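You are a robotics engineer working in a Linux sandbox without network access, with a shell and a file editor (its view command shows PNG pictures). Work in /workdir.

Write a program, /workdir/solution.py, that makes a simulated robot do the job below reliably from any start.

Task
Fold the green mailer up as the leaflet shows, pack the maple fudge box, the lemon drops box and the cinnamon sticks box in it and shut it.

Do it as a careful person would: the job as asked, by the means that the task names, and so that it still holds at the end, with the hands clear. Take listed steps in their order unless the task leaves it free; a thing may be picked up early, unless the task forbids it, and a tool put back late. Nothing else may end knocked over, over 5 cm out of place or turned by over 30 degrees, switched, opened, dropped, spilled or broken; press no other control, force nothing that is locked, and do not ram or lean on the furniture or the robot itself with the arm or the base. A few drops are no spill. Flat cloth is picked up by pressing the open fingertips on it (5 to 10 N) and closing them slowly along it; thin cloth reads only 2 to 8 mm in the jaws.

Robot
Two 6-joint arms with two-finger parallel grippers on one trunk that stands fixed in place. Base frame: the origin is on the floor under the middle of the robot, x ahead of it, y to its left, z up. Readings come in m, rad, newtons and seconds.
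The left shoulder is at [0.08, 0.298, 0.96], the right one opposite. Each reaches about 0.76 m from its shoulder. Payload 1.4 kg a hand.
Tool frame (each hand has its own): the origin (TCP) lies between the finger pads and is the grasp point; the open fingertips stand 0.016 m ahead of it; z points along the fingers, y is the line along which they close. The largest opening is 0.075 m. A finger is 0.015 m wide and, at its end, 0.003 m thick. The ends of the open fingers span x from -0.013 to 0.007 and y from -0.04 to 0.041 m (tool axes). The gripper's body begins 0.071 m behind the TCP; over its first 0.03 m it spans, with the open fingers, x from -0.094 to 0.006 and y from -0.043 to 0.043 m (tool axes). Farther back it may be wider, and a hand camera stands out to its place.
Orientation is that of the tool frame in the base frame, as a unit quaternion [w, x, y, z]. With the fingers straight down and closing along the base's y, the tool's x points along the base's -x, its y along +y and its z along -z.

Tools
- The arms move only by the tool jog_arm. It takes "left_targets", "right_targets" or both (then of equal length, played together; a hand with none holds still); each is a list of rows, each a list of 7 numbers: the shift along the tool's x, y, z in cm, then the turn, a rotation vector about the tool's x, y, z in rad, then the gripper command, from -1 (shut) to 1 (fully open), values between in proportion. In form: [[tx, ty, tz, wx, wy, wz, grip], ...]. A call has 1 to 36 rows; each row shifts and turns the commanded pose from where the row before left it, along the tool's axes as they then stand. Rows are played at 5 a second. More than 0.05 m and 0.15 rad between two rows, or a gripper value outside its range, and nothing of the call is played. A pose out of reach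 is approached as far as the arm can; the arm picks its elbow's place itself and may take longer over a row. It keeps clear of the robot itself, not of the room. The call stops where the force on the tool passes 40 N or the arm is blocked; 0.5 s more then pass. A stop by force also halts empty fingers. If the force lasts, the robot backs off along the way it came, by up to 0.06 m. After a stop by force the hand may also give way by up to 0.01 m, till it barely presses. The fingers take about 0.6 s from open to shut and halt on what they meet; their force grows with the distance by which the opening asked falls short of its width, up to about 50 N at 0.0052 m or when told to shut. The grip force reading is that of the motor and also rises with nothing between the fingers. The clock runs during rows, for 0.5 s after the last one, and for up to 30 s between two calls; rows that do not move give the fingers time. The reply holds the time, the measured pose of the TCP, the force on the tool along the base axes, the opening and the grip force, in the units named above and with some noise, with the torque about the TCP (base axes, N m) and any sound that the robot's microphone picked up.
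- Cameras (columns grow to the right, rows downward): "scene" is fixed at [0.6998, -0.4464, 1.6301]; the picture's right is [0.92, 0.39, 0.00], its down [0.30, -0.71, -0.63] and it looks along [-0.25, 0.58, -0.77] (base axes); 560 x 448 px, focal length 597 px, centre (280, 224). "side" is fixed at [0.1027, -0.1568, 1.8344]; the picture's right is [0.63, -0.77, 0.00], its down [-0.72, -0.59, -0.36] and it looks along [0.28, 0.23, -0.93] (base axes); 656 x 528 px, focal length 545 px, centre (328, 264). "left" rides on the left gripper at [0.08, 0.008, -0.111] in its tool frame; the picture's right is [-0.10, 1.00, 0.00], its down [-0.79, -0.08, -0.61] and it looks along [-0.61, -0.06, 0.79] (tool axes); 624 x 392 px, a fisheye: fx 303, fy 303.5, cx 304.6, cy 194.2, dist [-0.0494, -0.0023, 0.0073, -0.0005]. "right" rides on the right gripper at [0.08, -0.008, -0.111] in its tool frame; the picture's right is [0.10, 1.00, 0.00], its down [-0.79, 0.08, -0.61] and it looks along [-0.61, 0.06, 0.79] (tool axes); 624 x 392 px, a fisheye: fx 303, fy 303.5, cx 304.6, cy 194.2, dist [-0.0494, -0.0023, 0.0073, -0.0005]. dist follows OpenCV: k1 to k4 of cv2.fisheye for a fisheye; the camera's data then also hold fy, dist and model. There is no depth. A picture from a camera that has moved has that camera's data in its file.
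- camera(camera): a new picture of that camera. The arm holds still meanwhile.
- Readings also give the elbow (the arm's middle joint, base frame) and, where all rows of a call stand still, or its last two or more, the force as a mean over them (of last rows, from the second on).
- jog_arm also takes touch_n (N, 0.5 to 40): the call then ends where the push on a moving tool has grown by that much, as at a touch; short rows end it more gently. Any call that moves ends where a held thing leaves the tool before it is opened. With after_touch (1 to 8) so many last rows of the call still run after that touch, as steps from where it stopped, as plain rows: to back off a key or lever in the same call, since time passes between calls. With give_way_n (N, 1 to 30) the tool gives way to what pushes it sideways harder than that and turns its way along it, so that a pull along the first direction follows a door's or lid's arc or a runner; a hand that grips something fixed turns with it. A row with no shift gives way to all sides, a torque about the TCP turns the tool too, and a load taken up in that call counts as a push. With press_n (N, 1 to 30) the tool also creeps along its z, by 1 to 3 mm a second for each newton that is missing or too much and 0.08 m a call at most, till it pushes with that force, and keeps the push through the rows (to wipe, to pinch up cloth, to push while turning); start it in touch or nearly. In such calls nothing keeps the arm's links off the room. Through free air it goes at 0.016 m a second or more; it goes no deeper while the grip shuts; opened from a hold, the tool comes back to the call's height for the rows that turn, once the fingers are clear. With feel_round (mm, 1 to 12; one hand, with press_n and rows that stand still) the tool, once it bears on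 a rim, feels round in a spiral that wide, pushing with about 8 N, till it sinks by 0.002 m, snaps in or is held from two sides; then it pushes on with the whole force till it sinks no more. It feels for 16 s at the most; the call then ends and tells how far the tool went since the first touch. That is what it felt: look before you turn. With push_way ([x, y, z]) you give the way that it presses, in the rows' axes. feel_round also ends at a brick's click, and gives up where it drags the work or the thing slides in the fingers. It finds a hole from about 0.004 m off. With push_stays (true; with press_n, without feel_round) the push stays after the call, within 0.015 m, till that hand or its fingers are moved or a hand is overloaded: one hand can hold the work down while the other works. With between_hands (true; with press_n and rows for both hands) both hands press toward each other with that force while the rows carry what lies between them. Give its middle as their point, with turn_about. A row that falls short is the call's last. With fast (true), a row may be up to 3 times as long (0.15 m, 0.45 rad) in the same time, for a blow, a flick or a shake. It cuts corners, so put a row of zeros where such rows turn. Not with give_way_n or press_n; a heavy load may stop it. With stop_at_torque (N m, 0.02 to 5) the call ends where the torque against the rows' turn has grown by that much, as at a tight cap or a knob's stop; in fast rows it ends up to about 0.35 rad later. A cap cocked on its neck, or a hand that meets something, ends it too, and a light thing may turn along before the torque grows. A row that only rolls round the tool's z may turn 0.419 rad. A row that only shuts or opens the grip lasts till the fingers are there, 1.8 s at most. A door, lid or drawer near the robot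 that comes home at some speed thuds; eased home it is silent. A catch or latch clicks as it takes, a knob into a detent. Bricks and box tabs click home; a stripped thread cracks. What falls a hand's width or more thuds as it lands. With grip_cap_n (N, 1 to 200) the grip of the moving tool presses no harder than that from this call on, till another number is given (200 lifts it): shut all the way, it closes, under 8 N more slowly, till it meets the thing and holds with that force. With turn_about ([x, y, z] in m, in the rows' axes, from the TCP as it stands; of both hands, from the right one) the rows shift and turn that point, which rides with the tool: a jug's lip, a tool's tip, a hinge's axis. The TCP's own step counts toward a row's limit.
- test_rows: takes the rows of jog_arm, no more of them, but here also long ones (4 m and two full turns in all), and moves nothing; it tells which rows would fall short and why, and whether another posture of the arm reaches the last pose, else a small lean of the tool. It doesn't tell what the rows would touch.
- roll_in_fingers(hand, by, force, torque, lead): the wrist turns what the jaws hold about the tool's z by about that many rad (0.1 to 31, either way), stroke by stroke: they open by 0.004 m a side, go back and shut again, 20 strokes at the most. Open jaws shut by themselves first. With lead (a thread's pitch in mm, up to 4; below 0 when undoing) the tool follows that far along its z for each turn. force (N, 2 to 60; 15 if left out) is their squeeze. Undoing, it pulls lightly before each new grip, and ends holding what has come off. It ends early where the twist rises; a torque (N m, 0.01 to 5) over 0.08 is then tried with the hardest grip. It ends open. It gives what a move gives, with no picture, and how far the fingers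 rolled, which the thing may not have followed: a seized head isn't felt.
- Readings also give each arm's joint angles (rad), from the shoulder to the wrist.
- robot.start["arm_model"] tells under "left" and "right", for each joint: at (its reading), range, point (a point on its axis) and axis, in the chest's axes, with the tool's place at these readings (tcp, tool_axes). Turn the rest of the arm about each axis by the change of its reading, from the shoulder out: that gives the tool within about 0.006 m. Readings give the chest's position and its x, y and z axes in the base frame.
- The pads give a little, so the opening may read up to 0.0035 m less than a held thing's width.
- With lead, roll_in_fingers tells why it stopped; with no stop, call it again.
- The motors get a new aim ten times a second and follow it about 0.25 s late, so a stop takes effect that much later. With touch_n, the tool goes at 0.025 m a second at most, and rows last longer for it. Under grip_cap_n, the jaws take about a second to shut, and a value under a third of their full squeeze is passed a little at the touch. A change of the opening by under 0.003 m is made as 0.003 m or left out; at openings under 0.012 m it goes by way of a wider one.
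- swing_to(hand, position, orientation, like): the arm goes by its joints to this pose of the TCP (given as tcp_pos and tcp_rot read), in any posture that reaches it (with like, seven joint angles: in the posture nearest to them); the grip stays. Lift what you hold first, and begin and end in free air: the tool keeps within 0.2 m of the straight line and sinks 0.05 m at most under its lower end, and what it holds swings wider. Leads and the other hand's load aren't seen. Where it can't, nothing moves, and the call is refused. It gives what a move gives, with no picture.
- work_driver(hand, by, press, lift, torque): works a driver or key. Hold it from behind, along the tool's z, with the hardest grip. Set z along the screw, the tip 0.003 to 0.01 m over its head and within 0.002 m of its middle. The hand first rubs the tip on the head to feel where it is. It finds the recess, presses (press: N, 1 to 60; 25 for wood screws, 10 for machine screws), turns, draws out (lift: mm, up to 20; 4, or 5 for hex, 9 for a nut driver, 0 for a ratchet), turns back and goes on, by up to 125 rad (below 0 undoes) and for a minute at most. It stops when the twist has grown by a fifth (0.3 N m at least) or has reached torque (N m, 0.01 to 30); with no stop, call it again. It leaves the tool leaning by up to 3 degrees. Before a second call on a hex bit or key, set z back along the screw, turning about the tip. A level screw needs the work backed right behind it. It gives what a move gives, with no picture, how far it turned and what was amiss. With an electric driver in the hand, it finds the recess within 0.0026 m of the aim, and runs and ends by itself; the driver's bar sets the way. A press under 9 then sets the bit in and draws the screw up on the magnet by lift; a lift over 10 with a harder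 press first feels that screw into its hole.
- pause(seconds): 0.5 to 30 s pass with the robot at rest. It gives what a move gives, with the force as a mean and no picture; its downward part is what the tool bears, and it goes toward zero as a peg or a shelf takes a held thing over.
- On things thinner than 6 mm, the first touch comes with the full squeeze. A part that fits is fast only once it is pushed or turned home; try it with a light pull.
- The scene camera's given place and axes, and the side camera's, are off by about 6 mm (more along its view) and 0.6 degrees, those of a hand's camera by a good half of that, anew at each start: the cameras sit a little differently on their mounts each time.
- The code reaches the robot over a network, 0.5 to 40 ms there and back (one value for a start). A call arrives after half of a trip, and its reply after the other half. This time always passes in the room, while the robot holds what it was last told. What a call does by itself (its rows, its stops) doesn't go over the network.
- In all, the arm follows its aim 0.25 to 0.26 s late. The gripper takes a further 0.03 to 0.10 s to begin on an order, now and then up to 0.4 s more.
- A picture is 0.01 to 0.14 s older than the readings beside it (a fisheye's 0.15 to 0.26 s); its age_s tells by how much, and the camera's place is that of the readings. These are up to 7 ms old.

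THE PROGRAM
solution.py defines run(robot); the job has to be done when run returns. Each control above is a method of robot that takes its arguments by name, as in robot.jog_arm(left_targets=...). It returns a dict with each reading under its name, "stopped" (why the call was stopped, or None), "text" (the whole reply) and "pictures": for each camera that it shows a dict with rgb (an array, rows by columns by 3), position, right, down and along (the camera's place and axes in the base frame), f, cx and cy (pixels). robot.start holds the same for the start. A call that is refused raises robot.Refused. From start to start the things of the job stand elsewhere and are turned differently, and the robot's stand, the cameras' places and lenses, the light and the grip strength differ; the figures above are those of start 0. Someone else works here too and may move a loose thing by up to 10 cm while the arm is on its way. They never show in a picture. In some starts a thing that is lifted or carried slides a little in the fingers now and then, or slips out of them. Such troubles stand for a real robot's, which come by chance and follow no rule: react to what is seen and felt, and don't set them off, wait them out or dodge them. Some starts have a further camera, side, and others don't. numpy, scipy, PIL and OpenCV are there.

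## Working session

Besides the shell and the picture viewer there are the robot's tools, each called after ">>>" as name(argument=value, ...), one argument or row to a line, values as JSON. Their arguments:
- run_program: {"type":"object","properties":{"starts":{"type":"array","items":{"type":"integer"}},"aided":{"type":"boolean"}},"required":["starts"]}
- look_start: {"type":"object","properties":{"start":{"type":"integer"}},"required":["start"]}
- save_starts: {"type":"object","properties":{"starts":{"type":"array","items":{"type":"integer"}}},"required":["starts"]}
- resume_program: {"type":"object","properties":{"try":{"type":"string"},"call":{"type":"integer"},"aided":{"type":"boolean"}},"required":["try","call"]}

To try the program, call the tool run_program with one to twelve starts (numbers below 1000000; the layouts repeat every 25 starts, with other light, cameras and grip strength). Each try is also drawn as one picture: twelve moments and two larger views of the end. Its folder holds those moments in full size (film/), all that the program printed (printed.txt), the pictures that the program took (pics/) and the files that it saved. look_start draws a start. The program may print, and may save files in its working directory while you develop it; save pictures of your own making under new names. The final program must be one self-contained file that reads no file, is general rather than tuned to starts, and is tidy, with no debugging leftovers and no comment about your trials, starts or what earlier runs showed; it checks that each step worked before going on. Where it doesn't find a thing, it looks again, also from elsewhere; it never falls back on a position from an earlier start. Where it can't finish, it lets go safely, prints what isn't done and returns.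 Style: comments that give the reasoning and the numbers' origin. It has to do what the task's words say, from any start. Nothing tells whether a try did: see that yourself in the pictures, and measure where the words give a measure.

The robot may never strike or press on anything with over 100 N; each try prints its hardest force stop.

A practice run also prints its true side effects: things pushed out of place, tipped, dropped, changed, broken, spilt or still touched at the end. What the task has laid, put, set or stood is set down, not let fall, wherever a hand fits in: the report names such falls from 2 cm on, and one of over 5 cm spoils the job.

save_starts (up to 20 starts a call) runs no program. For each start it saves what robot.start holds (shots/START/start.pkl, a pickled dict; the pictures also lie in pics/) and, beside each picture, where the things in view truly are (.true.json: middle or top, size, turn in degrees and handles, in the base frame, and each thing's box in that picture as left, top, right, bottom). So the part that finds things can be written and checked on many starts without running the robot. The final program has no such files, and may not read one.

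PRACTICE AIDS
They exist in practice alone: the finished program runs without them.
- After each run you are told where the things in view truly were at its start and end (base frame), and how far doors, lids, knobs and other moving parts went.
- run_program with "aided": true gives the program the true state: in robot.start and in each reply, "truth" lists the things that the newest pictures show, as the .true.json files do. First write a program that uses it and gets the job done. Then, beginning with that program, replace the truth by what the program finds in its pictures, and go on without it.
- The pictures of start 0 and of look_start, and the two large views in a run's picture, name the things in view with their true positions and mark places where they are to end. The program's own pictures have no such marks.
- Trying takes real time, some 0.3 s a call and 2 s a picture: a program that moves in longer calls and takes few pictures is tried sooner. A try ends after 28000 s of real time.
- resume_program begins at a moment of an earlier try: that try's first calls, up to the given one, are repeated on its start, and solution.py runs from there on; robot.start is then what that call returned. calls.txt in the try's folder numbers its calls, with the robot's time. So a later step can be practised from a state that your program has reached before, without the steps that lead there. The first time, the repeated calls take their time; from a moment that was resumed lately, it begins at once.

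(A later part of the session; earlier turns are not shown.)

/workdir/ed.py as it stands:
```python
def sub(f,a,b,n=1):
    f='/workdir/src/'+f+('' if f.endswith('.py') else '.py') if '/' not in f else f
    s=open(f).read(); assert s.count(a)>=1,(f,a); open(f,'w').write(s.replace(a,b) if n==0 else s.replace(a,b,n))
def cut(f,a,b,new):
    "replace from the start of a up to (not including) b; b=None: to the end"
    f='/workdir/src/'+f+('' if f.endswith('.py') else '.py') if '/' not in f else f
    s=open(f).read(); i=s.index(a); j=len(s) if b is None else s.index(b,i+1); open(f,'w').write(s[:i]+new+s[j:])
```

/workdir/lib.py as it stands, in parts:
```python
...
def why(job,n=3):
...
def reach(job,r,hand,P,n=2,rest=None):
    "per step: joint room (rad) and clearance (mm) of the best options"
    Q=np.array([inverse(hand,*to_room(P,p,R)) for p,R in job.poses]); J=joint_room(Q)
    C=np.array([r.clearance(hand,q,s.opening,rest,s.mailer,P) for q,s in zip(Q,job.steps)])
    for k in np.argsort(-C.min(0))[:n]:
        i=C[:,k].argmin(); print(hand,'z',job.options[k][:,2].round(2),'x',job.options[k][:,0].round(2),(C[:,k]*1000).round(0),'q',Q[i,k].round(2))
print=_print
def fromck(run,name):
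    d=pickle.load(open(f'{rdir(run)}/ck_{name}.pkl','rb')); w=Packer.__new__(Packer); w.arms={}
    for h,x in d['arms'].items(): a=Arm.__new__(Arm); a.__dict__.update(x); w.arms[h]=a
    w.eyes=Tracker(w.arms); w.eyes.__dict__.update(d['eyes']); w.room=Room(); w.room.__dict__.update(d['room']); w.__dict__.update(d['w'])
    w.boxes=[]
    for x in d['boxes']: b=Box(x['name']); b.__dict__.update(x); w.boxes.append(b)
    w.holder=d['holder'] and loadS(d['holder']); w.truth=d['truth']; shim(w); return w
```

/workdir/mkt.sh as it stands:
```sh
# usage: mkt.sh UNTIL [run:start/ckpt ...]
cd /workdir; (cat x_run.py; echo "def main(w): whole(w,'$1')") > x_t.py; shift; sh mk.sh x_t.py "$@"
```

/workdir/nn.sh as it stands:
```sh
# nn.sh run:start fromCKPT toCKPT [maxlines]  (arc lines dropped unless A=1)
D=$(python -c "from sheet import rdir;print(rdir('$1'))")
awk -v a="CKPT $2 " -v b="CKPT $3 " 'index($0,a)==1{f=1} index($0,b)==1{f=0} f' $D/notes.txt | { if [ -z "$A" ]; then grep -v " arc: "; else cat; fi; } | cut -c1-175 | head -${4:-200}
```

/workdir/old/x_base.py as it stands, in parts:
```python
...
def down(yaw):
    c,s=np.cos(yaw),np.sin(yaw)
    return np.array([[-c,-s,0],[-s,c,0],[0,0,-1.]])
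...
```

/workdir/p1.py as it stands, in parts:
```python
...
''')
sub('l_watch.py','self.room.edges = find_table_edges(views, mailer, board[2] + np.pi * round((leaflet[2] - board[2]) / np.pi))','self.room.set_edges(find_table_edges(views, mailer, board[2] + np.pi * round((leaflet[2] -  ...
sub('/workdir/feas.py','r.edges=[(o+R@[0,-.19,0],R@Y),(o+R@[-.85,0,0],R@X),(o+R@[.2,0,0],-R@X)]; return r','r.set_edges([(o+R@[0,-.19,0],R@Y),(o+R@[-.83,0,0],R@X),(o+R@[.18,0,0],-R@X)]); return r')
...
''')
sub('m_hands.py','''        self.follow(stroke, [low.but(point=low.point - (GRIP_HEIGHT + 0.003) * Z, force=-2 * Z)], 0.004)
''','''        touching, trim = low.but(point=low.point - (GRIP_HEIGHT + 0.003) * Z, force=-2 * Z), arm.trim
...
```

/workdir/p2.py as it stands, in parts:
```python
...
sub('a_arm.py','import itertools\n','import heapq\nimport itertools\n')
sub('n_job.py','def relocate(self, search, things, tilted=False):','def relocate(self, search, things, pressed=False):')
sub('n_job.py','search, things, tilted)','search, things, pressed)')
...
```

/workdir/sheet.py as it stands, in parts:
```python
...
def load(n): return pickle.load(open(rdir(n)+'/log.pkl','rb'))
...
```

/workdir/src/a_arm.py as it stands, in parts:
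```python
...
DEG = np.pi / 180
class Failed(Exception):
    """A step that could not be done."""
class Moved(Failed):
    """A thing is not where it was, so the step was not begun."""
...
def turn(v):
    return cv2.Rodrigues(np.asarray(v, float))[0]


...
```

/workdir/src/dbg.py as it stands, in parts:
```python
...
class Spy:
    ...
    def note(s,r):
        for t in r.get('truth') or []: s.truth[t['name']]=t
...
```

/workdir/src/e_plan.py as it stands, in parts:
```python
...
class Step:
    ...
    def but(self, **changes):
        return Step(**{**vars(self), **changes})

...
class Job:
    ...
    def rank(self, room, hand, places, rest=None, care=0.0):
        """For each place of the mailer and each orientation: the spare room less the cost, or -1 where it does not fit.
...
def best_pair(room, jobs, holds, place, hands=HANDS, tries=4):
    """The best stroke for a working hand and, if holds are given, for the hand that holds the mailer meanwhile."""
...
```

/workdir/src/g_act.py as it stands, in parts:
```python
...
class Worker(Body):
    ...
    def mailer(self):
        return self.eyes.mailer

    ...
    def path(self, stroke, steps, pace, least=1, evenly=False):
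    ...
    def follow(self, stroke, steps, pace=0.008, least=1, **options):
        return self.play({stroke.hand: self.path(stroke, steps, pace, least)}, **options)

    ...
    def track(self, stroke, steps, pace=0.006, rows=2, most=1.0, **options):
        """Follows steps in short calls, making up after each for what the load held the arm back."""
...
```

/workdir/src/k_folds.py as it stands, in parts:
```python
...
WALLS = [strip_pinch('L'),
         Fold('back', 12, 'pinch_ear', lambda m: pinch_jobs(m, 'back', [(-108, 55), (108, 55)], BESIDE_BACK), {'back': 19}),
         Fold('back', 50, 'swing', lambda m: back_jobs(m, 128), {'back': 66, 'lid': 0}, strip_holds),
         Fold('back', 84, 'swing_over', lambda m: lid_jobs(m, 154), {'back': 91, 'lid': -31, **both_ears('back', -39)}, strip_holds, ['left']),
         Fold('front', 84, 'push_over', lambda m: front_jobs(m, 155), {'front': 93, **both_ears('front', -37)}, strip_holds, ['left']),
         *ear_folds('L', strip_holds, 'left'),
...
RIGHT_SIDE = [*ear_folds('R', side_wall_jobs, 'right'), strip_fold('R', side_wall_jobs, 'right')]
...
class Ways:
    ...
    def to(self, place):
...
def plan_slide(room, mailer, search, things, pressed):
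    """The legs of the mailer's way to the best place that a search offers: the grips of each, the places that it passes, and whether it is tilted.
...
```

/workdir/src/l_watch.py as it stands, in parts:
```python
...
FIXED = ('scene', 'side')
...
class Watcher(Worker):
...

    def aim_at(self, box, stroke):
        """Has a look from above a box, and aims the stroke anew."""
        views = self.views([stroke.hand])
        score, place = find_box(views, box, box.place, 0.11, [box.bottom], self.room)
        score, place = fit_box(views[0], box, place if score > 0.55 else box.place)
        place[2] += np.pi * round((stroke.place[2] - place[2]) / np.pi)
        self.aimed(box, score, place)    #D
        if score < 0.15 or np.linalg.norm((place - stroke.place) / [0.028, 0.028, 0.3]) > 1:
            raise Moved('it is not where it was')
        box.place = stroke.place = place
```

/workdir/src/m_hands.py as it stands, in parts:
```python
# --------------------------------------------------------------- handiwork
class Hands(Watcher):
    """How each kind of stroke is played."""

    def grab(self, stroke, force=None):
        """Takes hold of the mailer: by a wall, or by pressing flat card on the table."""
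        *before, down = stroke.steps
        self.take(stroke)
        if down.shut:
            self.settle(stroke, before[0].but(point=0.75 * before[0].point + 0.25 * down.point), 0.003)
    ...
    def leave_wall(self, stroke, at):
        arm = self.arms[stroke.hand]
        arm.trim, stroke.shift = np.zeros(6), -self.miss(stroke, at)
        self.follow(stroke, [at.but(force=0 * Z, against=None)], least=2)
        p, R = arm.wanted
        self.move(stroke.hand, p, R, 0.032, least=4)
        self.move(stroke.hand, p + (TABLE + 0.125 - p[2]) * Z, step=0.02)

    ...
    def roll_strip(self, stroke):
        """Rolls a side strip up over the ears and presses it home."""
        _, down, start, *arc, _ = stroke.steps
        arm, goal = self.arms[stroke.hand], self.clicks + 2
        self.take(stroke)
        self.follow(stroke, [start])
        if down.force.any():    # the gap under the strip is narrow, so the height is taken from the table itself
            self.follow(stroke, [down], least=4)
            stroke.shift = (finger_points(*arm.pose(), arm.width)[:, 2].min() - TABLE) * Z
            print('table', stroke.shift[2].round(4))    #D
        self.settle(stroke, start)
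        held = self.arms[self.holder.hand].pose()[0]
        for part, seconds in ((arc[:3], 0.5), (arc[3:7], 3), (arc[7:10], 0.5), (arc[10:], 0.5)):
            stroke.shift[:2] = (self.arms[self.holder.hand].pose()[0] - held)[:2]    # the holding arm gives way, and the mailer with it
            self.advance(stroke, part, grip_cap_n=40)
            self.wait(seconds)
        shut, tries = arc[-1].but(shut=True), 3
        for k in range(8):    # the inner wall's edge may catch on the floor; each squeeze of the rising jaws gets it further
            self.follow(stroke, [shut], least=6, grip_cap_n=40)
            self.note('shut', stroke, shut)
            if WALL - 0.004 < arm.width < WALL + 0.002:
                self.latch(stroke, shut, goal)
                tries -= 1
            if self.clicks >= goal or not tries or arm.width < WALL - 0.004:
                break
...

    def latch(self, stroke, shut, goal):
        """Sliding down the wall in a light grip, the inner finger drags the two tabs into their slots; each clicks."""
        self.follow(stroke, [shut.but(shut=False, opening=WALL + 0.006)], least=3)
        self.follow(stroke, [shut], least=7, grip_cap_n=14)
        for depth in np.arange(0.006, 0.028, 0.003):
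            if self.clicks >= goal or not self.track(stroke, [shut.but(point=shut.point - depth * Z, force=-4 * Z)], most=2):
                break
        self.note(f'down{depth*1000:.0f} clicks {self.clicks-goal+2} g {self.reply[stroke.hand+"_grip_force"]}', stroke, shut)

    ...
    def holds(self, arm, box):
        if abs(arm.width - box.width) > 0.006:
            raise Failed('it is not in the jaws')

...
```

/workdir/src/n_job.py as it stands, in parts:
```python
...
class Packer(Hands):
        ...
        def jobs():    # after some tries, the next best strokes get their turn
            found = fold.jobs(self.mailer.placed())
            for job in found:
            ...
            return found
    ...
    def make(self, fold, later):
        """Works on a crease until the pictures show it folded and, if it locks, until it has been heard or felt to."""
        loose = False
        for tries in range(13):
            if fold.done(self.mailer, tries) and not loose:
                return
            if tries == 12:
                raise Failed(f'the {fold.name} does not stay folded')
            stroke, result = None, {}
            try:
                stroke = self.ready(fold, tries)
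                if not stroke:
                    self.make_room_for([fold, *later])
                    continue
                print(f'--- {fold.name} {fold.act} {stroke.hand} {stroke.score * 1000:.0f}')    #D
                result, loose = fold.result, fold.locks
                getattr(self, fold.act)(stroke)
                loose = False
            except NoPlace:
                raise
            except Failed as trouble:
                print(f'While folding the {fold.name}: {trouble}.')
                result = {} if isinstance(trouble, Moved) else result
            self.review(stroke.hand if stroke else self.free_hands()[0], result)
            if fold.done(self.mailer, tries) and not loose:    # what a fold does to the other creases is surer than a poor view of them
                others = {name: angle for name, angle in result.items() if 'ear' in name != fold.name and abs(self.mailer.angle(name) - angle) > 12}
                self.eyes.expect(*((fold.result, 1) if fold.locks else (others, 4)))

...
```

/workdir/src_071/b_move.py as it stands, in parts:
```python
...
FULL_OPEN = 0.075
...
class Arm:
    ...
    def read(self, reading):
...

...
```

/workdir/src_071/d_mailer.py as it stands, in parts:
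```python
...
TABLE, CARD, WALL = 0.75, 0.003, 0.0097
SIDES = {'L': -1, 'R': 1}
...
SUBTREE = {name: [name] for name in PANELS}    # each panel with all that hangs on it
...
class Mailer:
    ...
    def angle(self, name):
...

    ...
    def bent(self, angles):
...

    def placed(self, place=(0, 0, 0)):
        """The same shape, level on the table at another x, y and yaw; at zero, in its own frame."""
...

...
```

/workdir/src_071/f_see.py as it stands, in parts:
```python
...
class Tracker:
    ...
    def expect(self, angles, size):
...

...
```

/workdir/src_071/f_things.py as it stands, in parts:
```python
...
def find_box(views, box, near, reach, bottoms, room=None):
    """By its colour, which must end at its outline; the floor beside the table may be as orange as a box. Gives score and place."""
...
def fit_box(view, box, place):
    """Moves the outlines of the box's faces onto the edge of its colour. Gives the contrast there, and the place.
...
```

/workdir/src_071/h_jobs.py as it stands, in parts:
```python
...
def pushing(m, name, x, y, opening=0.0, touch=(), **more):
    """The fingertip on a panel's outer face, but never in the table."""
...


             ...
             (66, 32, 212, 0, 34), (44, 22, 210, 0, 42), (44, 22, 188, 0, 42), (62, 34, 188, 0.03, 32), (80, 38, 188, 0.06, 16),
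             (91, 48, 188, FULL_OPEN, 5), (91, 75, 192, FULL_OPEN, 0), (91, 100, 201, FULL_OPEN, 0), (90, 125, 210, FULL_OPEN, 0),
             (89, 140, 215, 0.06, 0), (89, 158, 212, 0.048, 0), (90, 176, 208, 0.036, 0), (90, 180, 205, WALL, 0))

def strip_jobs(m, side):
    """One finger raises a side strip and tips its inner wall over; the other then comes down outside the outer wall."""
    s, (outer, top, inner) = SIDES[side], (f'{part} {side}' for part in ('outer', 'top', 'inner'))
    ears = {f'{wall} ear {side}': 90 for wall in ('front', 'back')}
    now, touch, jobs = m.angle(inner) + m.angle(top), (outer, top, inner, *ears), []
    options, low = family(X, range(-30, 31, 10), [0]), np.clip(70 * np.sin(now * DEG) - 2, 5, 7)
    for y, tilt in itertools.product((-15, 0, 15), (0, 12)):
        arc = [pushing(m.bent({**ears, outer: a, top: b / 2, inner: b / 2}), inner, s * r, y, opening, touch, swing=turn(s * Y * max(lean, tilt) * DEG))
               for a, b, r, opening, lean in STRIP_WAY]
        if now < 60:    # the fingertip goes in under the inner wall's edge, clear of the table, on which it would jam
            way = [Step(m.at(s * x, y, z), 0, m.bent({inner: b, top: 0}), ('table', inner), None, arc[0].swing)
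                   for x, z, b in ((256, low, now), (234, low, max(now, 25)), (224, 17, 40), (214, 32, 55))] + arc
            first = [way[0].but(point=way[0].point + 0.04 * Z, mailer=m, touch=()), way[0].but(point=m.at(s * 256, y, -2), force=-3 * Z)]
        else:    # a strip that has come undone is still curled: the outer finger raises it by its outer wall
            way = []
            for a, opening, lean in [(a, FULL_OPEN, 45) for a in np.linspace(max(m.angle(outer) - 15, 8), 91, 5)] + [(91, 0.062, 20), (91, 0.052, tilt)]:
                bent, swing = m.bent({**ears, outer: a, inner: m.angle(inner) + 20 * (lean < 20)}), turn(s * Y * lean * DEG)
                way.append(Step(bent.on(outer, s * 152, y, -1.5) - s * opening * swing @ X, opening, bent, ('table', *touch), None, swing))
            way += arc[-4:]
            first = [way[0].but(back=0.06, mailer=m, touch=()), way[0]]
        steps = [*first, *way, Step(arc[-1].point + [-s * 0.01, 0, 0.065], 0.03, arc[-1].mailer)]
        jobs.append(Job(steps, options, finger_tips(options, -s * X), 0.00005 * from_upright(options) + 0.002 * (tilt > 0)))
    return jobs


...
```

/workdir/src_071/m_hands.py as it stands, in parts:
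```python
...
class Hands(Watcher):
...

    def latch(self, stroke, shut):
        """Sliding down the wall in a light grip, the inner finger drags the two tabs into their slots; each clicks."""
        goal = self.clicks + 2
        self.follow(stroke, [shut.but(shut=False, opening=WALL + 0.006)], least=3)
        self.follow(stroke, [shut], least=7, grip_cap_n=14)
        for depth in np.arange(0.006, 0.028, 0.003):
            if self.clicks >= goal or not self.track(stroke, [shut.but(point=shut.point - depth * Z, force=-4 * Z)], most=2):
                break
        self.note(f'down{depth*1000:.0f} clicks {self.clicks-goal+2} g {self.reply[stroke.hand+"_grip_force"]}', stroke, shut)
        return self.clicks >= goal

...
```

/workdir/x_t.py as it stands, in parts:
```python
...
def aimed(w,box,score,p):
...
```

```bash
cd /workdir && cp -r src src_073 && python - <<'E'
from ed import *
cut('m_hands.py','        shut, tries = arc[-1].but(shut=True), 3','    def latch(','''        shut, latched = arc[-1].but(shut=True), 0
        for k in range(8):    # the inner wall's edge may catch on the floor
            self.follow(stroke, [shut], least=6, grip_cap_n=40)
            self.note('shut', stroke, shut)
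            if arm.width < WALL - 0.002:    # no ear is between the two walls
                break
            if arm.width < WALL + 0.002:
                self.latch(stroke, shut)
                latched += 1
            if self.clicks >= TABS or latched == 3:
                break
            arm.trim = np.zeros(6)
            if arm.width > WALL + 0.002:
                self.rock(stroke, shut)
            else:
                self.follow(stroke, [arc[-3].but(point=arc[-3].point - min(0.008 + 0.003 * k, 0.017) * Z)], least=5)
                self.track(stroke, arc[-2:], 0.008, grip_cap_n=40)
        self.leave_wall(stroke, shut)
        if self.clicks < TABS:
            raise Failed('the inner wall has not gone home')

    def rock(self, stroke, shut):
        """Rocking the shut jaws outward raises the inner pad against the outer one, which lifts the inner wall off the floor."""
        side, width = np.sign(shut.point[0]), self.arms[stroke.hand].width

        def at(angle, play):
            return shut.but(point=shut.point + [side * (WALL - width - play), 0, -0.006], opening=width + 2 * play, against=None,
                            shut=not play, swing=turn(side * angle * DEG * Y) @ shut.swing)
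        self.follow(stroke, [at(0, 0.005), at(-10, 0.005)], least=3)
        self.note('rock0', stroke, at(-10, 0.005))
        self.follow(stroke, [at(-10, 0)], least=5, grip_cap_n=40)
        self.note('rock1', stroke, at(-10, 0))
        self.follow(stroke, [at(2, 0)], least=4)
        self.note('rock2', stroke, at(2, 0))
        self.follow(stroke, [at(14, 0)], least=4)
        self.note('rock3', stroke, at(14, 0))
        self.follow(stroke, [at(14, 0.003), at(0, 0.003)], least=3)
        self.note('rock4', stroke, at(0, 0.003))

''')
sub('m_hands.py',"arm, goal = self.arms[stroke.hand], self.clicks + 2","arm = self.arms[stroke.hand]")
sub('m_hands.py',"def latch(self, stroke, shut, goal):","def latch(self, stroke, shut):")
sub('m_hands.py',"if self.clicks >= goal or not self.track","if self.clicks >= TABS or not self.track")
sub('m_hands.py',"{self.clicks-goal+2}","{self.clicks}")
sub('m_hands.py','''class Hands(Watcher):''','''TABS = 2    # on each inner wall


class Hands(Watcher):''')
sub('n_job.py','''until it has been heard or felt to."""
        loose = False''','''until it has been heard to."""
        loose, self.clicks = False, 0''')
sub('n_job.py','''                result = {} if isinstance(trouble, Moved) else result
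''','''                result = {} if isinstance(trouble, Moved) else result
                if loose and result:    # a strip that looked folded may have sprung open, to about 55 degrees at each crease
                    self.eyes.expect({name: 55 for name in SUBTREE[fold.name] if self.mailer.angle(name) > 55}, 8)
''')
cut('l_watch.py','''    def aim_at(''',None,'''    def aim_at(self, box, stroke):
        """Has a look from above a box, and aims the stroke anew."""
        views = self.views([stroke.hand, *FIXED])
        score, place = find_box(views, box, box.place, 0.11, [box.bottom], self.room)
        score, place = fit_box(views[0], box, place if score > 0.55 else box.place)
        place[2] += np.pi * round((stroke.place[2] - place[2]) / np.pi)
        self.aimed(box, score, place)    #D
        seen = score > 0.15 and np.linalg.norm((place - stroke.place) / [0.028, 0.028, 0.3]) < 1
        self.missed = not seen and not self.missed
        if self.missed:
            raise Moved('it is not where it was')
        if seen:
            box.place = stroke.place = place
''')
E
grep -n "WALL\b" src/d_mailer.py src/h_jobs.py | head -3; grep -n "clicks" src/[ab]_*.py src/dbg.py; python lint.py; sh mkt.sh Br 73:79/B2
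```

```text
src/d_mailer.py:6:TABLE, CARD, WALL = 0.75, 0.003, 0.0097
src/h_jobs.py:176:             (89, 140, 215, 0.06, 0), (89, 158, 212, 0.048, 0), (90, 176, 208, 0.036, 0), (90, 180, 205, WALL, 0))
src/h_jobs.py:210:        down = Step(m.at(SIDES[side] * 90, y, 50), WALL, m, strip, force=-6 * Z, shut=True)
src/b_move.py:107:        self.robot, self.reply, self.clicks, self.stopped = robot, robot.start, 0, None
src/b_move.py:116:        self.clicks += str(self.reply.get('heard')).count('click')
unknown self attrs {'chance', '__dict__'}
unused globals ['Panel', 'VERBOSE', 'cmp', 'run', 'snap', 'sync']
unused methods ['__getattr__', 'ang', 'frame']
unused attrs []
073_start79 CKPT B2 call 736 clock 998.5 wall 975
```

>>> resume_program(
  try="073_start79",
  call=736,
  aided=true,
)

```text
start 79: the program ran to its end; ended at 2716 s after 1168 calls; force stops 3, the hardest at 40 N; side effects: none; picture: runs/074_start79/film.png
truly, at the start (base frame, m): green mailer middle [0.417, -0.141, 0.751], turned -80.0 degrees; maple fudge box middle [0.342, -0.53, 0.774], turned -90.0 degrees; green mailer inside top [0.421, -0.141, 0.753], turned -80.0 degrees; lemon drops box middle [0.43, -0.53, 0.774], turned -90.0 degrees; cinnamon sticks box middle [0.518, -0.53, 0.774], turned -90.0 degrees; green mailer left front ear middle [0.308, -0.043, 0.751], turned to -0.0 degrees (shut 90.0, open 0.0); green mailer front wall middle [0.327, -0.157, 0.751], turned to 0.0 degrees (shut 90.0, open 0.0); green mailer left outer wall middle [0.395, -0.014, 0.751], turned to -0.0 degrees (shut 90.0, open 0.0); green mailer left wall top middle [0.388, 0.024, 0.751], turned to 0.0 degrees (shut 90.0, open 0.0); green mailer left inner wall middle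 [0.382, 0.062, 0.751], turned to 0.0 degrees (shut 90.0, open 0.0); green mailer left back ear middle [0.487, -0.012, 0.751], turned to 0.0 degrees (shut 90.0, open 0.0); green mailer right front ear middle [0.347, -0.27, 0.751], turned to -0.0 degrees (shut 90.0, open 0.0); green mailer right inner wall middle [0.452, -0.344, 0.751], turned to 0.0 degrees (shut 90.0, open 0.0); presents board middle [0.43, -0.53, 0.758], turned -90.0 degrees; green mailer back wall middle [0.508, -0.126, 0.751], turned to -0.0 degrees (shut 90.0, open 0.0); green mailer right wall top middle [0.446, -0.307, 0.751], turned to 0.0 degrees (shut 90.0, open 0.0)
truly, at the end (base frame, m): green mailer middle [0.351, -0.004, 0.751], turned -95.0 degrees; maple fudge box middle [0.342, -0.53, 0.774], turned -90.0 degrees; green mailer inside top [0.355, -0.004, 0.753], turned -95.0 degrees; lemon drops box middle [0.43, -0.53, 0.774], turned -90.0 degrees; cinnamon sticks box middle [0.518, -0.53, 0.774], turned -90.0 degrees; presents board middle [0.43, -0.53, 0.758], turned -90.0 degrees; blue gym shorts middle [0.47, 0.498, 0.785], its own corners (two of the hem, then the upper outer ends) [[0.501, 0.541, 0.755], [0.403, 0.521, 0.755], [0.404, 0.559, 0.774], [0.48, 0.608, 0.756]], the middle of its top edge [0.384, 0.496, 0.807], 21% lying open; shallow washing basket middle [0.46, 0.49, 0.772], turned 0.0 degrees
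truly, parts that move: green mailer left front ear turns from 90 (shut) to 0 (open) degrees: -0 at the start, -61.9 to 143.7 on the way, 89.5 at the end; green mailer front wall turns from 90 (shut) to 0 (open) degrees: 0 at the start, -0.1 to 157.7 on the way, 90.8 at the end; green mailer left outer wall turns from 90 (shut) to 0 (open) degrees: -0 at the start, -2.5 to 90.4 on the way, 89.6 at the end; green mailer left wall top turns from 90 (shut) to 0 (open) degrees: 0 at the start, -5.8 to 94.9 on the way, 91.2 at the end; green mailer left inner wall turns from 90 (shut) to 0 (open) degrees: 0 at the start, 0 to 110.3 on the way, 88.2 at the end; green mailer left back ear turns from 90 (shut) to 0 (open) degrees: 0 at the start, -78 to 149.7 on the way, 89.5 at the end; green mailer right front ear turns from 90 (shut) to 0 (open) degrees: -0 at the start, -61.9 to 158.6 on the way, 89.2 at the end; green mailer right inner wall turns from 90 (shut) to 0 (open) degrees: 0 at the start, -0.3 to 134.7 on the way, 81.5 at the end
While folding the outer R: the inner wall has not gone home.
While folding the outer R: the inner wall has not gone home.
While folding the outer R: the inner wall has not gone home.
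While folding the outer R: the inner wall has not gone home.
While folding the outer R: the inner wall has not gone home.
While folding the outer R: the inner wall has not gone home.
While folding the outer R: the inner wall has not gone home.
While folding the outer R: the inner wall has not gone home.
While folding the outer R: the inner wall has not gone home.
While folding the outer R: the inner wall has not gone home.
While folding the outer R: the inner wall has not gone home.
While folding the outer R: the inner wall has not gone home.
FAILED the outer R does not stay folded
calls 1904 wall 2929 cpu 31
```

```bash
cd /workdir; cat o1.txt o2.txt | sort -n | tail -13; sh nn.sh 74 B2 Br 80
```

```text
6 (0.35,0.23,-42) | F  l10l2l12 5s | A (0.35,0.19,-90)L,g17 l12l9r10l1l6l-0l-3l10l10l7 22s | B (0.31,0.21,-74)L,g40 r2r3r3 6s | C (0.31,0.21,-54)L,g47r4*l2*l-1 20s | D (0.31,0.21,-86)L,g34 r11l6r6l10 24s
7 (0.39,0.27,-49) | F (0.35,0.26,-49)L,g16 l10l2l12 6s | A (0.35,0.26,-89)L,g36 l12l9r-1l-0l6l-0l-3l9l9l7 23s | B (0.35,0.22,-81)L,g20n1 r2r4 (0.35,0.20,-65)L,g21 r3 16s | C (0.35,0.24,-45)L,g29l5*l0l2 15s | D (0.33,0.24,-85)L,g17 r11l6r6l10 23s
8 (0.40,0.19,-44) | F (0.32,0.19,-68)R+L,g8 l10l2l12 8s | A (0.34,0.21,-92)L,g32 l12l9r10l0l4l-0l-3l7l8l7 24s | B (0.32,0.23,-76)L,g50 r2r4r3 7s | C (0.32,0.23,-56)L,g62r4*l3*l-1 18s | D (0.32,0.21,-88)L,g36 r11l6r6l10 23s
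9 (0.32,0.04,-82) | F (0.34,0.18,-58)R+L,g13 l10l2l12 9s | A (0.30,0.06,-114)L,g23 l12l9r10l9l8l-0l-3l10l10l7 22s | B (0.36,0.08,-90)L,g19 r2r4r7 10s | C r4r6r6 57s | D (0.32,0.10,-98)L,g95 r11l6r6l10 36s
10 (0.30,0.21,-48) | F (0.34,0.20,-48)L,g9 l10l2l12 6s | A (0.34,0.20,-96)L,g17 l12l9r10l9l11l-0l-3l11l10l7 26s | B (0.34,0.20,-80)L,g95 r2r4r7 9s | C (0.34,0.12,-20)L,g54r4l3*l2 23s | D (0.36,0.12,-68)L,g59 l11l9r-1l9 25s
11 (0.43,-0.18,-81) | F (0.37,-0.10,-113)R+L,g-0 r12r2r12 7s | A (0.35,-0.06,-105)L,g40 l10l9r10l7l11l-0l-4l11l8l7 22s | B (0.37,-0.06,-97)L,g56 r2r4r7 10s | C r4r6r6 28s | D (0.35,-0.08,-105)L,g40 r11l6r6r9 16s
12 (0.34,0.25,-46) | F  l10l2l12 6s | A (0.34,0.23,-94)L,g19 l12l9r10l8l10l-0l-3l10l10l7 24s | B (0.32,0.23,-78)L,g61 r2r4r3 7s | C (0.32,0.23,-58)L,g64r5*l2*l-1 20s | D (0.30,0.21,-90)L,g25 r11l6r6l10 26s
14 (0.32,0.23,-78) | F  l5l2l12 5s | A (0.34,0.19,-94)L,g16 l12l9r10l9l10l-0l-3l11l10l7 21s | B (0.34,0.19,-78)L,g84 r2r4r7 8s | C (0.34,0.11,-18)L,g40r4l3*l2 24s | D (0.32,0.17,-90)L,g44 r11l6r6l10 30s
16 (0.32,0.30,-65) | F (0.33,0.22,-65)L,g15 l10l2l12 7s | A (0.33,0.24,-97)L,g13 l12l9r10l-2l5l-0l-3l5l7l4 41s | B (0.35,0.22,-81)L,g61 r2r4r3 11s | C (0.35,0.26,-61)L,g78l5*l2l4 49s | D (0.31,0.22,-93)L,g33 r11l6r6l10 34s
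18 (0.29,0.15,-52) | F (0.33,0.13,-12)R+L,g19 l12l2l12 6s | A (0.33,0.15,-92)L,g15 l12l9r10l9l8l-0l-3l12l10l7 19s | B (0.35,0.15,-84)L,g72 r2r4r7 9s | C (0.31,0.15,-44)R,g48r4r4l4 23s | D (0.37,0.09,-68)L,g63 l11l9r-1l9 29s
20 (0.32,0.16,-16) | F (0.32,0.14,-64)R+L,g0 l9l2l12 14s | A (0.34,0.14,-88)L,g10 l12l9r10l9l8l-0l-3l12l10l3 57s | B  r2r4r7 38s | C (0.30,0.14,-48)L,g44r4r4l4 77s | D (0.30,0.14,-96)L,g47 r11l0r6l10 36s
22 (0.34,0.20,-20) | F  l12l2l12 9s | A (0.34,0.18,-92)L,g10 l12l9r10l9l8l-0l-3l11l10l7 25s | B (0.36,0.20,-84)L,g92 r2r4r7 8s | C (0.36,0.12,-24)L,g69r4l2*l2 32s | D (0.36,0.10,-72)L,g48 l11l9r6l9 30s
24 (0.35,0.20,-64) | F  l-1l2l12 8s | A (0.33,0.18,-96)L,g1 l12l9r10l9l9l-0l-3l10l10l7 41s | B (0.35,0.18,-80)L,g79 r2r4r7 11s | C (0.35,0.10,-20)L,g52r4l3*l2 28s | D (0.35,0.10,-68)L,g54 l11l9r6l9 42s
CKPT B2 call 736 clock 998.5 wall 756
--- outer R roll_strip right 5
   look 740 right 1  [1 1 1] [-2 3 0] 
table 0.0007
  793 shut: off [-5 1 1] w 20.2 F [3 -2 1] innerR=66 moved [-3 1 -1]
  794 rock0: off [-12 2 1] w 30.2 F [3 -2 1] innerR=57 moved [-3 1 -1]
  795 rock1: off [-9 3 2] w 21.0 F [4 -3 3] topR=90 innerR=74 moved [-3 1 -1]
  796 rock2: off [-2 2 4] rot [1 -3 0] w 14.1 F [-8 7 4] topR=69 innerR=106 moved [-3 1 -1]
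  797 rock3: off [-4 2 7] rot [1 -3 0] w 22.3 F [-7 2 8] topR=50 innerR=113 moved [-3 1 -1]
  798 rock4: off [-9 2 1] w 24.4 F [4 -3 2] topR=77 innerR=86 moved [-3 1 -1]
  799 shut: off [-5 2 -5] w 15.4 F [0 1 -6] topR=75 innerR=97 moved [-3 1 -1]
  800 rock0: off [-12 0 1] w 25.3 F [4 -4 0] topR=72 innerR=89 moved [-3 1 -1]
  801 rock1: off [-5 0 1] w 8.5 F [4 -4 2] topR=70 innerR=110 moved [-3 1 -1]
  802 rock2: off [-3 -1 3] rot [0 -3 -1] w 13.7 F [-8 3 3] topR=56 innerR=118
  803 rock3: off [-5 -1 6] rot [1 -3 0] w 22.1 F [-8 0 6] topR=36 innerR=126
  804 rock4: off [-8 0 1] w 21.1 F [3 -4 1] topR=67 innerR=98
  805 shut: off [-2 -1 -4] w 13.4 F [1 -2 -4] topR=71 innerR=104
  806 rock0: off [-9 -1 0] w 23.4 F [4 -4 1] 
  807 rock1: off [-4 -1 0] w 8.7 F [5 -4 0] front=87 back~88 topR=74 innerR=106
  808 rock2: off [-3 -2 2] rot [0 -3 0] w 14.0 F [-7 4 2] topR=59 innerR=115
  809 rock3: off [-5 -2 5] rot [0 -3 0] w 22.7 F [-8 1 6] topR=36 innerR=125
  lag right 4 [0.01 0.02 -0.01 0.01 -0.02 -0.02]
Stopped: stopped in row 6 (right hand): the held thing left the tool; the comma
  811 rock4: off [-6 -1 1] w 18.8 F [-1 1 0] topR=67 innerR=102
  812 shut: off [0 -3 -5] w 12.9 F [-1 1 -6] topR=70 innerR=106 moved [2 0 -2]
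  813 rock0: off [-9 1 1] w 23.0 F [4 -3 0]  moved [2 0 -2]
  814 rock1: off [-3 0 0] w 8.5 F [4 -3 1] outerR=90 innerR=109 moved [1 0 -2]
  815 rock2: off [-2 -1 3] w 14.0 F [-8 5 3] topR=55 innerR=119 moved [2 0 -2]
  816 rock3: off [-4 -1 5] rot [1 -3 -1] w 22.1 F [-7 0 6] topR=36 innerR=126 moved [2 0 -2]
  lag right 4 [0.01 0.02 -0.02 0.02 -0.01 -0.02]
Stopped: stopped in row 6 (right hand): the held thing left the tool; the comma
  818 rock4: off [-5 0 0] w 18.1 F [1 0 1] topR=69 innerR=101 moved [2 0 -2]
  819 shut: off [1 1 -5] w 13.7 F [2 1 -7] topR=71 innerR=104 moved [2 0 -2]
  820 rock0: off [-9 -1 2] w 23.7 F [5 -3 0]  moved [2 0 -2]
  821 rock1: off [-3 -1 1] w 8.7 F [7 -4 1] innerR=108 moved [1 0 -2]
  822 rock2: off [-2 -1 4] rot [0 -3 -1] w 13.7 F [-7 4 3] topR=55 innerR=119
  823 rock3: off [-4 -1 6] rot [1 -3 0] w 21.8 F [-5 1 7] topR=35 innerR=127 moved [2 0 -1]
  lag right 6 [0.01 0.03 -0.02 0.01 -0.01 -0.02]
Stopped: stopped in row 6 (right hand): the held thing left the tool; the comma
  825 rock4: off [-5 -1 3] w 19.9 F [-1 0 0] topR=66 innerR=100
  826 shut: off [2 -1 -4] w 13.2 F [2 -2 -5] topR=70 innerR=105 moved [2 0 -2]
  827 rock0: off [-8 0 1] w 23.1 F [4 -3 1]  moved [2 0 -2]
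  828 rock1: off [-3 -1 0] w 8.5 F [4 -2 2] innerR=110 moved [2 0 -2]
  829 rock2: off [-1 -1 2] rot [1 -3 -1] w 13.4 F [-9 4 3] topR=57 innerR=118 moved [2 0 -2]
  830 rock3: off [-4 -1 5] rot [1 -3 -1] w 22.1 F [-8 1 7] topR=36 innerR=127 moved [2 0 -2]
  lag right 5 [0.01 0.02 -0.01 0 0 -0.01]
Stopped: stopped in row 6 (right hand): the held thing left the tool; the comma
  832 rock4: off [-5 0 1] w 19.3 F [0 0 1] topR=69 innerR=98 moved [2 0 -2]
  833 shut: off [2 1 -4] w 13.4 F [2 1 -6] topR=71 innerR=104 moved [2 0 -2]
  834 rock0: off [-8 1 1] w 23.5 F [4 -4 0]  moved [2 0 -2]
  835 rock1: off [-3 0 1] w 8.5 F [5 -3 1] innerR=110 moved [2 0 -1]
  836 rock2: off [-1 0 2] rot [1 -3 -1] w 13.7 F [-8 5 2] topR=56 innerR=118 moved [2 0 -1]
  837 rock3: off [-4 0 5] rot [1 -3 0] w 21.8 F [-8 0 7] topR=36 innerR=126 moved [2 0 -1]
  lag right 5 [0.01 0.03 -0.02 0.02 -0.01 -0.02]
Stopped: stopped in row 6 (right hand): the held thing left the tool; the comma
  839 rock4: off [-5 0 2] w 19.5 F [0 0 0] topR=65 innerR=102 moved [2 0 -1]
  840 shut: off [3 -1 -5] w 13.0 F [2 -1 -6] topR=70 innerR=106 moved [3 -2 -2]
  841 rock0: off [-7 0 0] w 23.0 F [4 -3 1]  moved [3 -2 -2]
  842 rock1: off [-2 -1 0] w 8.7 F [4 -3 2] innerR=110 moved [3 -2 -2]
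  843 rock2: off [-1 -1 2] rot [0 -3 -1] w 13.9 F [-9 4 3] topR=55 innerR=119 moved [3 -2 -2]
  844 rock3: off [-3 -1 4] rot [1 -3 -1] w 22.1 F [-7 1 6] topR=36 innerR=126 moved [3 -2 -2]
  lag right 5 [0.01 0.02 -0.02 0 0 -0.01]
Stopped: stopped in row 6 (right hand): the held thing left the tool; the comma
  846 rock4: off [-4 -1 1] w 19.0 F [-1 0 0] topR=65 innerR=104 moved [3 0 -2]
While folding the outer R: the inner wall has not gone home.
   853 see0 472/531 ['outer R 51'] [-2 2 0]  | outerR=52 topR=49 innerR=66
--- outer R roll_strip right 10
   look 856 right 1  [-1 2 1] [-2 1 0] 
  877 shut: off [12 -5 -7] rot [0 -3 0] w 12.9 F [-11 4 -2] Ft [4 0 3]  moved [10 0 -1]
  878 rock0: off [-1 0 2] w 23.0 F [4 -3 2] innerR=94 moved [9 1 0]
  879 rock1: off [5 0 1] w 8.8 F [2 -3 0] topR=73 innerR=107 moved [9 1 0]
  880 rock2: off [5 -1 1] w 14.7 F [-11 5 1] topR=57 innerR=116 moved [9 1 0]
  881 rock3: off [3 -1 4] w 23.7 F [-10 1 3] topR=31 innerR=129 moved [9 1 0]
  lag right 6 [0.01 0.02 -0.01 0.02 -0.03 -0.01]
Stopped: stopped in row 6 (right hand): the held thing left the tool; the comma
  883 rock4: off [2 -1 2] w 18.5 F [0 0 0] topR=63 innerR=107 moved [9 1 0]
  884 shut: off [10 -3 -4] w 13.2 F [-3 0 -6] topR=66 innerR=110 moved [11 0 -2]
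  885 rock0: off [0 3 2] w 23.2 F [3 -3 1] topR=68 innerR=96 moved [10 -1 -1]
  886 rock1: off [5 2 0] w 8.7 F [3 -3 -1] topR=70 innerR=110 moved [10 -1 -1]
  887 rock2: off [5 2 1] w 14.8 F [-10 3 0] topR=53 innerR=119 moved [10 -1 -2]
```

```bash
cd /workdir; cat > t59.py <<'E'
from lib import *
import glob,re,sys
for d in sorted(glob.glob('runs/07[13]_*')):
    L=open(d+'/notes.txt').read().split('\n'); G=None; out=[]
    for i,l in enumerate(L):
        if l.startswith('--- outer'):
            s=l.split()[2]; h=l.split()[4]; G=G or pickle.load(open(d+'/log.pkl','rb'))
            ns=[]
            for l2 in L[i+1:]:
                if l2.startswith(('---','CKPT')): break
                if m:=re.match(r'\s*(\d+) shut: .* w ([\d.]+)',l2): ns.append((int(m[1]),float(m[2])))
            if not ns: continue
            g=G[ns[0][0]-1]; q=g['r'][h+'_tcp_rot']; R=Rotation.from_quat([*q[1:],q[0]]).as_matrix(); ax=turn(g['truth']['green mailer']['yaw']*DEG*Z); z=ax.T@R[:,2]; y=ax.T@R[:,1]
            out.append(f"{s} tilt {np.arcsin(-SIDES[s]*y[2]*np.sign(y[0]))/DEG:5.1f} lean {np.arcsin(z[1])/DEG:3.0f} w {[w for _,w in ns][:4]}")
    if out: print(d[6:8]+':'+d[14:],' | '.join(f'{o:52s}' for o in out[:3]))
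E
OMP_NUM_THREADS=1 python t59.py
```

```text
71:39 L tilt   1.8 lean  17 w [16.4, 12.7, 8.7]            | R tilt  -2.4 lean   9 w [8.7]                       
71:51 L tilt   0.6 lean   8 w [16.8, 13.6, 8.4]            | R tilt   2.1 lean  10 w [8.8]                       
71:53 L tilt   0.6 lean  11 w [18.8, 15.8, 14.4, 8.6]      | R tilt   2.7 lean  10 w [17.2, 8.8]                 
71:55 L tilt  -1.0 lean  19 w [8.6]                        | R tilt  -0.0 lean  12 w [8.6]                       
71:57 L tilt  -1.1 lean  11 w [8.6]                        | R tilt   0.2 lean  21 w [8.6]                       
71:61 L tilt  -2.1 lean   8 w [8.6]                        | R tilt  -1.5 lean   7 w [8.6]                       
71:68 L tilt   0.5 lean   8 w [8.6, 8.7]                   | R tilt  11.6 lean   9 w [20.0, 20.1, 17.2, 16.2]    
71:69 L tilt   1.9 lean  19 w [17.9, 16.3, 9.1]            | R tilt  -3.9 lean  19 w [8.7]                       
73:77 L tilt   3.9 lean  12 w [18.0, 14.4, 8.7]            | R tilt   0.1 lean  19 w [18.0, 8.7, 9.0]            
73:79 L tilt   1.5 lean  19 w [8.5]                        | R tilt  10.8 lean  10 w [20.4, 20.2, 19.6, 19.2]     | R tilt   9.9 lean   9 w [13.3, 13.4, 13.9, 14.1]    
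73:81 L tilt  -0.9 lean  10 w [8.7]                        | R tilt   3.1 lean  24 w [8.7]                       
73:84 L tilt   3.4 lean  10 w [15.8, 8.7]                  | R tilt  -0.2 lean   8 w [18.9, 16.3, 8.8]           
73:85 L tilt   1.7 lean  19 w [17.5, 14.0, 12.3, 8.8]      | R tilt   1.0 lean  10 w [17.5, 8.8]                 
73:86 L tilt  -2.4 lean   9 w [8.8]                        | R tilt   0.1 lean   7 w [17.7, 8.8]                 
73:87 L tilt  -0.2 lean  13 w [15.4, 11.8, 8.6]            | R tilt  -0.6 lean  19 w [16.0, 8.6, 8.6, 9.0]       
73:88 L tilt  -2.6 lean  19 w [13.9, 8.8]                  | R tilt  -0.5 lean  15 w [8.8]                       
73:89 L tilt   1.1 lean   6 w [16.6, 14.1, 8.9]            | R tilt  -1.1 lean   9 w [8.5]                       
73:91 L tilt   2.5 lean   9 w [16.2, 8.6]                  | R tilt  -0.3 lean  18 w [8.6]                       
73:93 L tilt   1.9 lean   9 w [14.1, 8.7]                  | R tilt   0.8 lean   8 w [19.3, 16.6, 12.4, 13.0]    
73:94 L tilt   2.6 lean  19 w [18.2, 13.8, 8.8]            | R tilt  -3.9 lean  18 w [8.8]                       
```

```bash
cd /workdir && python - <<'E'
from ed import *
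sub('h_jobs.py','''(90, 125, 210, FULL_OPEN, 0),
             (89, 140, 215, 0.06, 0), (89, 158, 212, 0.048, 0), (90, 176, 208, 0.036, 0), (90, 180, 205, WALL, 0))''','''(90, 125, 210, FULL_OPEN, 0),
             (89, 140, 215, 0.06, 0), (89, 158, 212, 0.048, -2), (90, 176, 208, 0.036, -3), (90, 180, 205, WALL, -3))''')
sub('h_jobs.py','''    for y, tilt in itertools.product((-15, 0, 15), (0, 12)):
        arc = [pushing(m.bent({**ears, outer: a, top: b / 2, inner: b / 2}), inner, s * r, y, opening, touch, swing=turn(s * Y * max(lean, tilt) * DEG))''','''    for y in (-15, 0, 15):
        arc = [pushing(m.bent({**ears, outer: a, top: b / 2, inner: b / 2}), inner, s * r, y, opening, touch, swing=turn(s * Y * lean * DEG))''')
sub('h_jobs.py','(91, 0.052, tilt)]','(91, 0.052, 0)]')
sub('h_jobs.py',' + 0.002 * (tilt > 0)))','))')
E
sed -n 168,173p src/h_jobs.py; cat > t60.py <<'E'
from lib import *
import glob,os,sys
for d in sorted(glob.glob('runs/07[13]_*'))[int(sys.argv[1])::2]:
    r=d[6:8]+':'+d[14:]
    if not os.path.exists(d+'/ck_B2.pkl'): continue
    out=[r]
    for ck,f in (('A9',WALLS[-1]),('B2',RIGHT_SIDE[-1])):
        w=fromck(r,ck); m=w.mailer; sh=m.placed(); q,a,b=best_pair(w.room,f.jobs(sh),f.holds(sh),m.place,f.hands); out.append(f'{ck} {q*1000:.0f}')
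    w=fromck(r,'B'); L=plan_slide(w.room,w.mailer,folding_places,RIGHT_SIDE,False)
    out.append('none' if L is None else str((L[-1][1][-1]*[1,1,1/DEG]).round(2)) if L else 'stay'); print(*out,flush=True)
E
(OMP_NUM_THREADS=1 python t60.py 0 > o1.txt 2>&1 &); OMP_NUM_THREADS=1 python t60.py 1 >o2.txt 2>&1; sleep 8; cat o1.txt o2.txt
```

```text
# A strip's way up and over: the outer wall's angle, that of top and inner wall together, the spot on
# the inner wall that the one finger pushes (mm), the opening and the hand's lean. The top's crease only
# gives before the inner wall's if the push comes close to both. A fingertip does not slide that way
# under load, so the strip is raised once, let back to where it stays, and taken anew lower down.
STRIP_WAY = ((12, 40, 220, 0, 42), (28, 44, 215, 0, 38), (58, 44, 213, 0, 34), (88, 42, 212, 0, 30),
71:39 A9 3 B2 7 [0.37 0.19 -83.37]
71:57 A9 7 B2 -1000 [0.34 0.21 -68.32]
71:61 A9 -1000 B2 7 [0.38 0.03 -95.05]
71:68 A9 7 B2 3 [0.31 0.13 -76.3]
73:77 A9 3 B2 3 [0.32 0.23 -83.52]
73:81 A9 -1000 B2 3 [0.32 0.2 -74.66]
73:85 A9 3 B2 7 [0.34 0.2 -79.63]
73:87 A9 4 B2 3 [0.35 0.22 -80.26]
73:89 A9 7 B2 7 [0.36 0.19 -83.32]
73:93 A9 7 B2 7 [0.35 0.15 -87.34]
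71:51 A9 -1000 B2 7 [0.35 0.18 -79.68]
71:53 A9 -1000 B2 7 [0.33 0.21 -82.78]
71:55 A9 3 B2 7 [0.34 0.14 -88.05]
71:69 A9 3 B2 3 [0.35 0.19 -86.1]
73:79 A9 3 B2 7 [0.36 -0.01 -94.64]
73:84 A9 7 B2 7 [0.37 0.07 -90.79]
73:86 A9 7 B2 7 [0.39 -0.06 -96.15]
73:88 A9 0 B2 7 [0.33 0.18 -83.28]
73:91 A9 5 B2 3 [0.32 0.22 -73.74]
73:94 A9 2 B2 3 [0.33 0.19 -78.92]
```

```bash
cd /workdir && cat > t61.py <<'E'
from lib import *
for r,ck,f in [(r,'A9',WALLS[-1]) for r in ('71:61','73:81','71:51','73:88')]+[('71:57','B2',RIGHT_SIDE[-1])]:
    w=fromck(r,ck); m=w.mailer; sh=m.placed(); J=f.jobs(sh); h=f.hands[0]
    print(r,(m.place*[1,1,1/DEG]).round(2),{n:round(m.angle(n)) for n in ('front','back','lid','wing L')},[(j.spare*1000).round().tolist() for j in J],[(j.rank(w.room,h,m.place)*1000).round().tolist() for j in J])
    if r=='71:61': why(J[1],2)
    if len(J[1].kept): reach(J[1],w.room,h,m.place,1)
E
OMP_NUM_THREADS=1 python t61.py; grep -h "roll_strip left" runs/071_start{61,51,53}/notes.txt runs/073_start{81,88}/notes.txt
```

```text
71:61 [0.36 0.03 -103.4] {'front': 91, 'back': 91, 'lid': -31, 'wing L': 0} [[0.0, 8.0, 4.0], [4.0], [4.0]] [[-1000.0, -1000.0, -1000.0], [-1000.0], [-1000.0]]
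best per step [34 10 19 19 22 23 15 15 14 14 14 15 14 14 14 14 14 14 14 14 14 14 13 31]
 z [0 0.34 -0.94] x [0 -0.94 -0.34] [32 4 13 13 21 23 15 14 14 14 14 14 14 14 14 14 14 14 14 14 14 14 13 30]
    {} table -5 34
 z [0 0.5 -0.87] x [0 -0.87 -0.5] [31 0 9 9 19 22 14 14 14 14 14 14 11 14 14 14 14 14 14 14 14 14 13 29]
    {} table -6 29
left z [0 0.34 -0.94] x [0 -0.94 -0.34] [-10 -47 -38 -28 -18 -9 9 49 109 107 110 58 51 82 104 89 79 70 61 55 52 51 52 88] q [0.28 0.79 1.84 0.52 -0.8 -0.38]
73:81 [0.38 0.21 -100.8] {'front': 91, 'back': 89, 'lid': -29, 'wing L': 1} [[0.0, 8.0, 4.0], [1.0, 4.0], [4.0]] [[-1000.0, -1000.0, -1000.0], [-1000.0, -1000.0], [-1000.0]]
left z [0 0.34 -0.94] x [0 -0.94 -0.34] [5 -8 -4 -8 0 13 30 56 72 95 73 48 59 82 105 104 91 79 68 60 58 58 56 97] q [0.65 1.19 1.03 1.25 -0.74 -0.84]
71:51 [0.36 0.18 -97.02] {'front': 92, 'back': 91, 'lid': -33, 'wing L': -1} [[8.0, 4.0], [3.0, 2.0, 4.0], [4.0]] [[-1000.0, -1000.0], [-1000.0, -1000.0, -1000.0], [-1000.0]]
left z [0 0.34 -0.94] x [0 -0.94 -0.34] [-10 -26 -25 -18 -6 9 26 72 90 94 91 71 69 81 87 88 84 76 66 60 59 59 58 94] q [0.69 0.97 1.49 0.99 -0.75 -0.79]
73:88 [0.35 0.08 -98.77] {'front': 92, 'back': 93, 'lid': -32, 'wing L': 1} [[8.0, 4.0], [4.0], [4.0]] [[-1000.0, 0.0], [-1000.0], [-1000.0]]
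left z [0 0.34 -0.94] x [0 -0.94 -0.34] [19 -5 -1 18 31 47 65 85 96 93 98 86 78 82 86 86 78 69 59 53 50 49 50 87] q [0.45 0.77 1.89 0.59 -0.79 -0.51]
71:57 [0.32 0.23 -69.07] {'front': 89, 'back': 88, 'lid': -33, 'wing L': 2} [[1.0, 8.0, 4.0], [8.0, 6.0, 4.0], [4.0]] [[-1000.0, -1000.0, -1000.0], [-1000.0, -1000.0, -1000.0], [-1000.0]]
right z [0 0.34 -0.94] x [0 -0.94 -0.34] [74 30 39 39 47 54 72 96 107 93 107 99 82 96 93 69 47 42 45 46 45 47 37 25] q [1.01 1.01 0.76 1.09 -0.21 -0.62]
--- outer L roll_strip left 7
--- outer L roll_strip left 7
--- outer L roll_strip left 7
--- outer L roll_strip left 7
--- outer L roll_strip left 0
```

```bash
cd /workdir && python - <<'E'
from ed import *
cut('m_hands.py','        shut, latched = arc[-1].but(shut=True), 0','    def latch(','''        shut, latched = arc[-1].but(shut=True), 0
        for k in range(7):
            self.follow(stroke, [shut], least=6, grip_cap_n=40)
            self.note('shut', stroke, shut)
            if arm.width < WALL - 0.002:    # no ear is between the two walls
                break
            if arm.width < WALL + 0.002:
                self.latch(stroke, shut)
                latched += 1
            if self.clicks >= TABS or latched == 4:
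                break
            self.squeeze_anew(stroke, shut, min(0.006 + 0.003 * k, 0.015))
        self.leave_wall(stroke, shut)
        if self.clicks < TABS:
            raise Failed('the inner wall has not gone home')

    def squeeze_anew(self, stroke, shut, deeper):
        """The inner wall's edge has caught on the floor. A hand that leans inward pushes it with the fingertip, low down, and lifts it as it comes upright."""
        arm, side = self.arms[stroke.hand], np.sign(shut.point[0])
        arm.trim, width = np.zeros(6), arm.width

        def at(lean, play):
            return shut.but(point=shut.point + [side * (WALL - width - play), 0, -deeper], opening=width + 2 * play, against=None,
                            shut=not play, swing=turn(side * lean * DEG * Y) @ shut.swing)
        self.follow(stroke, [at(0, 0.005), at(-7, 0.005)], least=3)
        self.follow(stroke, [at(-7, 0)], least=5, grip_cap_n=40)
        self.note('rock', stroke, at(-7, 0))

''')
sub('h_jobs.py','''under load, so the strip is raised once, let back to where it stays, and taken anew lower down.
''','''under load, so the strip is raised once, let back to where it stays, and taken anew lower down.
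# At the end the hand leans inward: leaning outward, its pad would bear on the wall's top, with no lever.
''')
E
python lint.py; sh mkt.sh Br 73:79/B2
```

```text
unknown self attrs {'__dict__', 'chance'}
unused globals ['Panel', 'VERBOSE', 'cmp', 'run', 'snap', 'sync']
unused methods ['__getattr__', 'ang', 'frame']
unused attrs []
073_start79 CKPT B2 call 736 clock 998.5 wall 975
```

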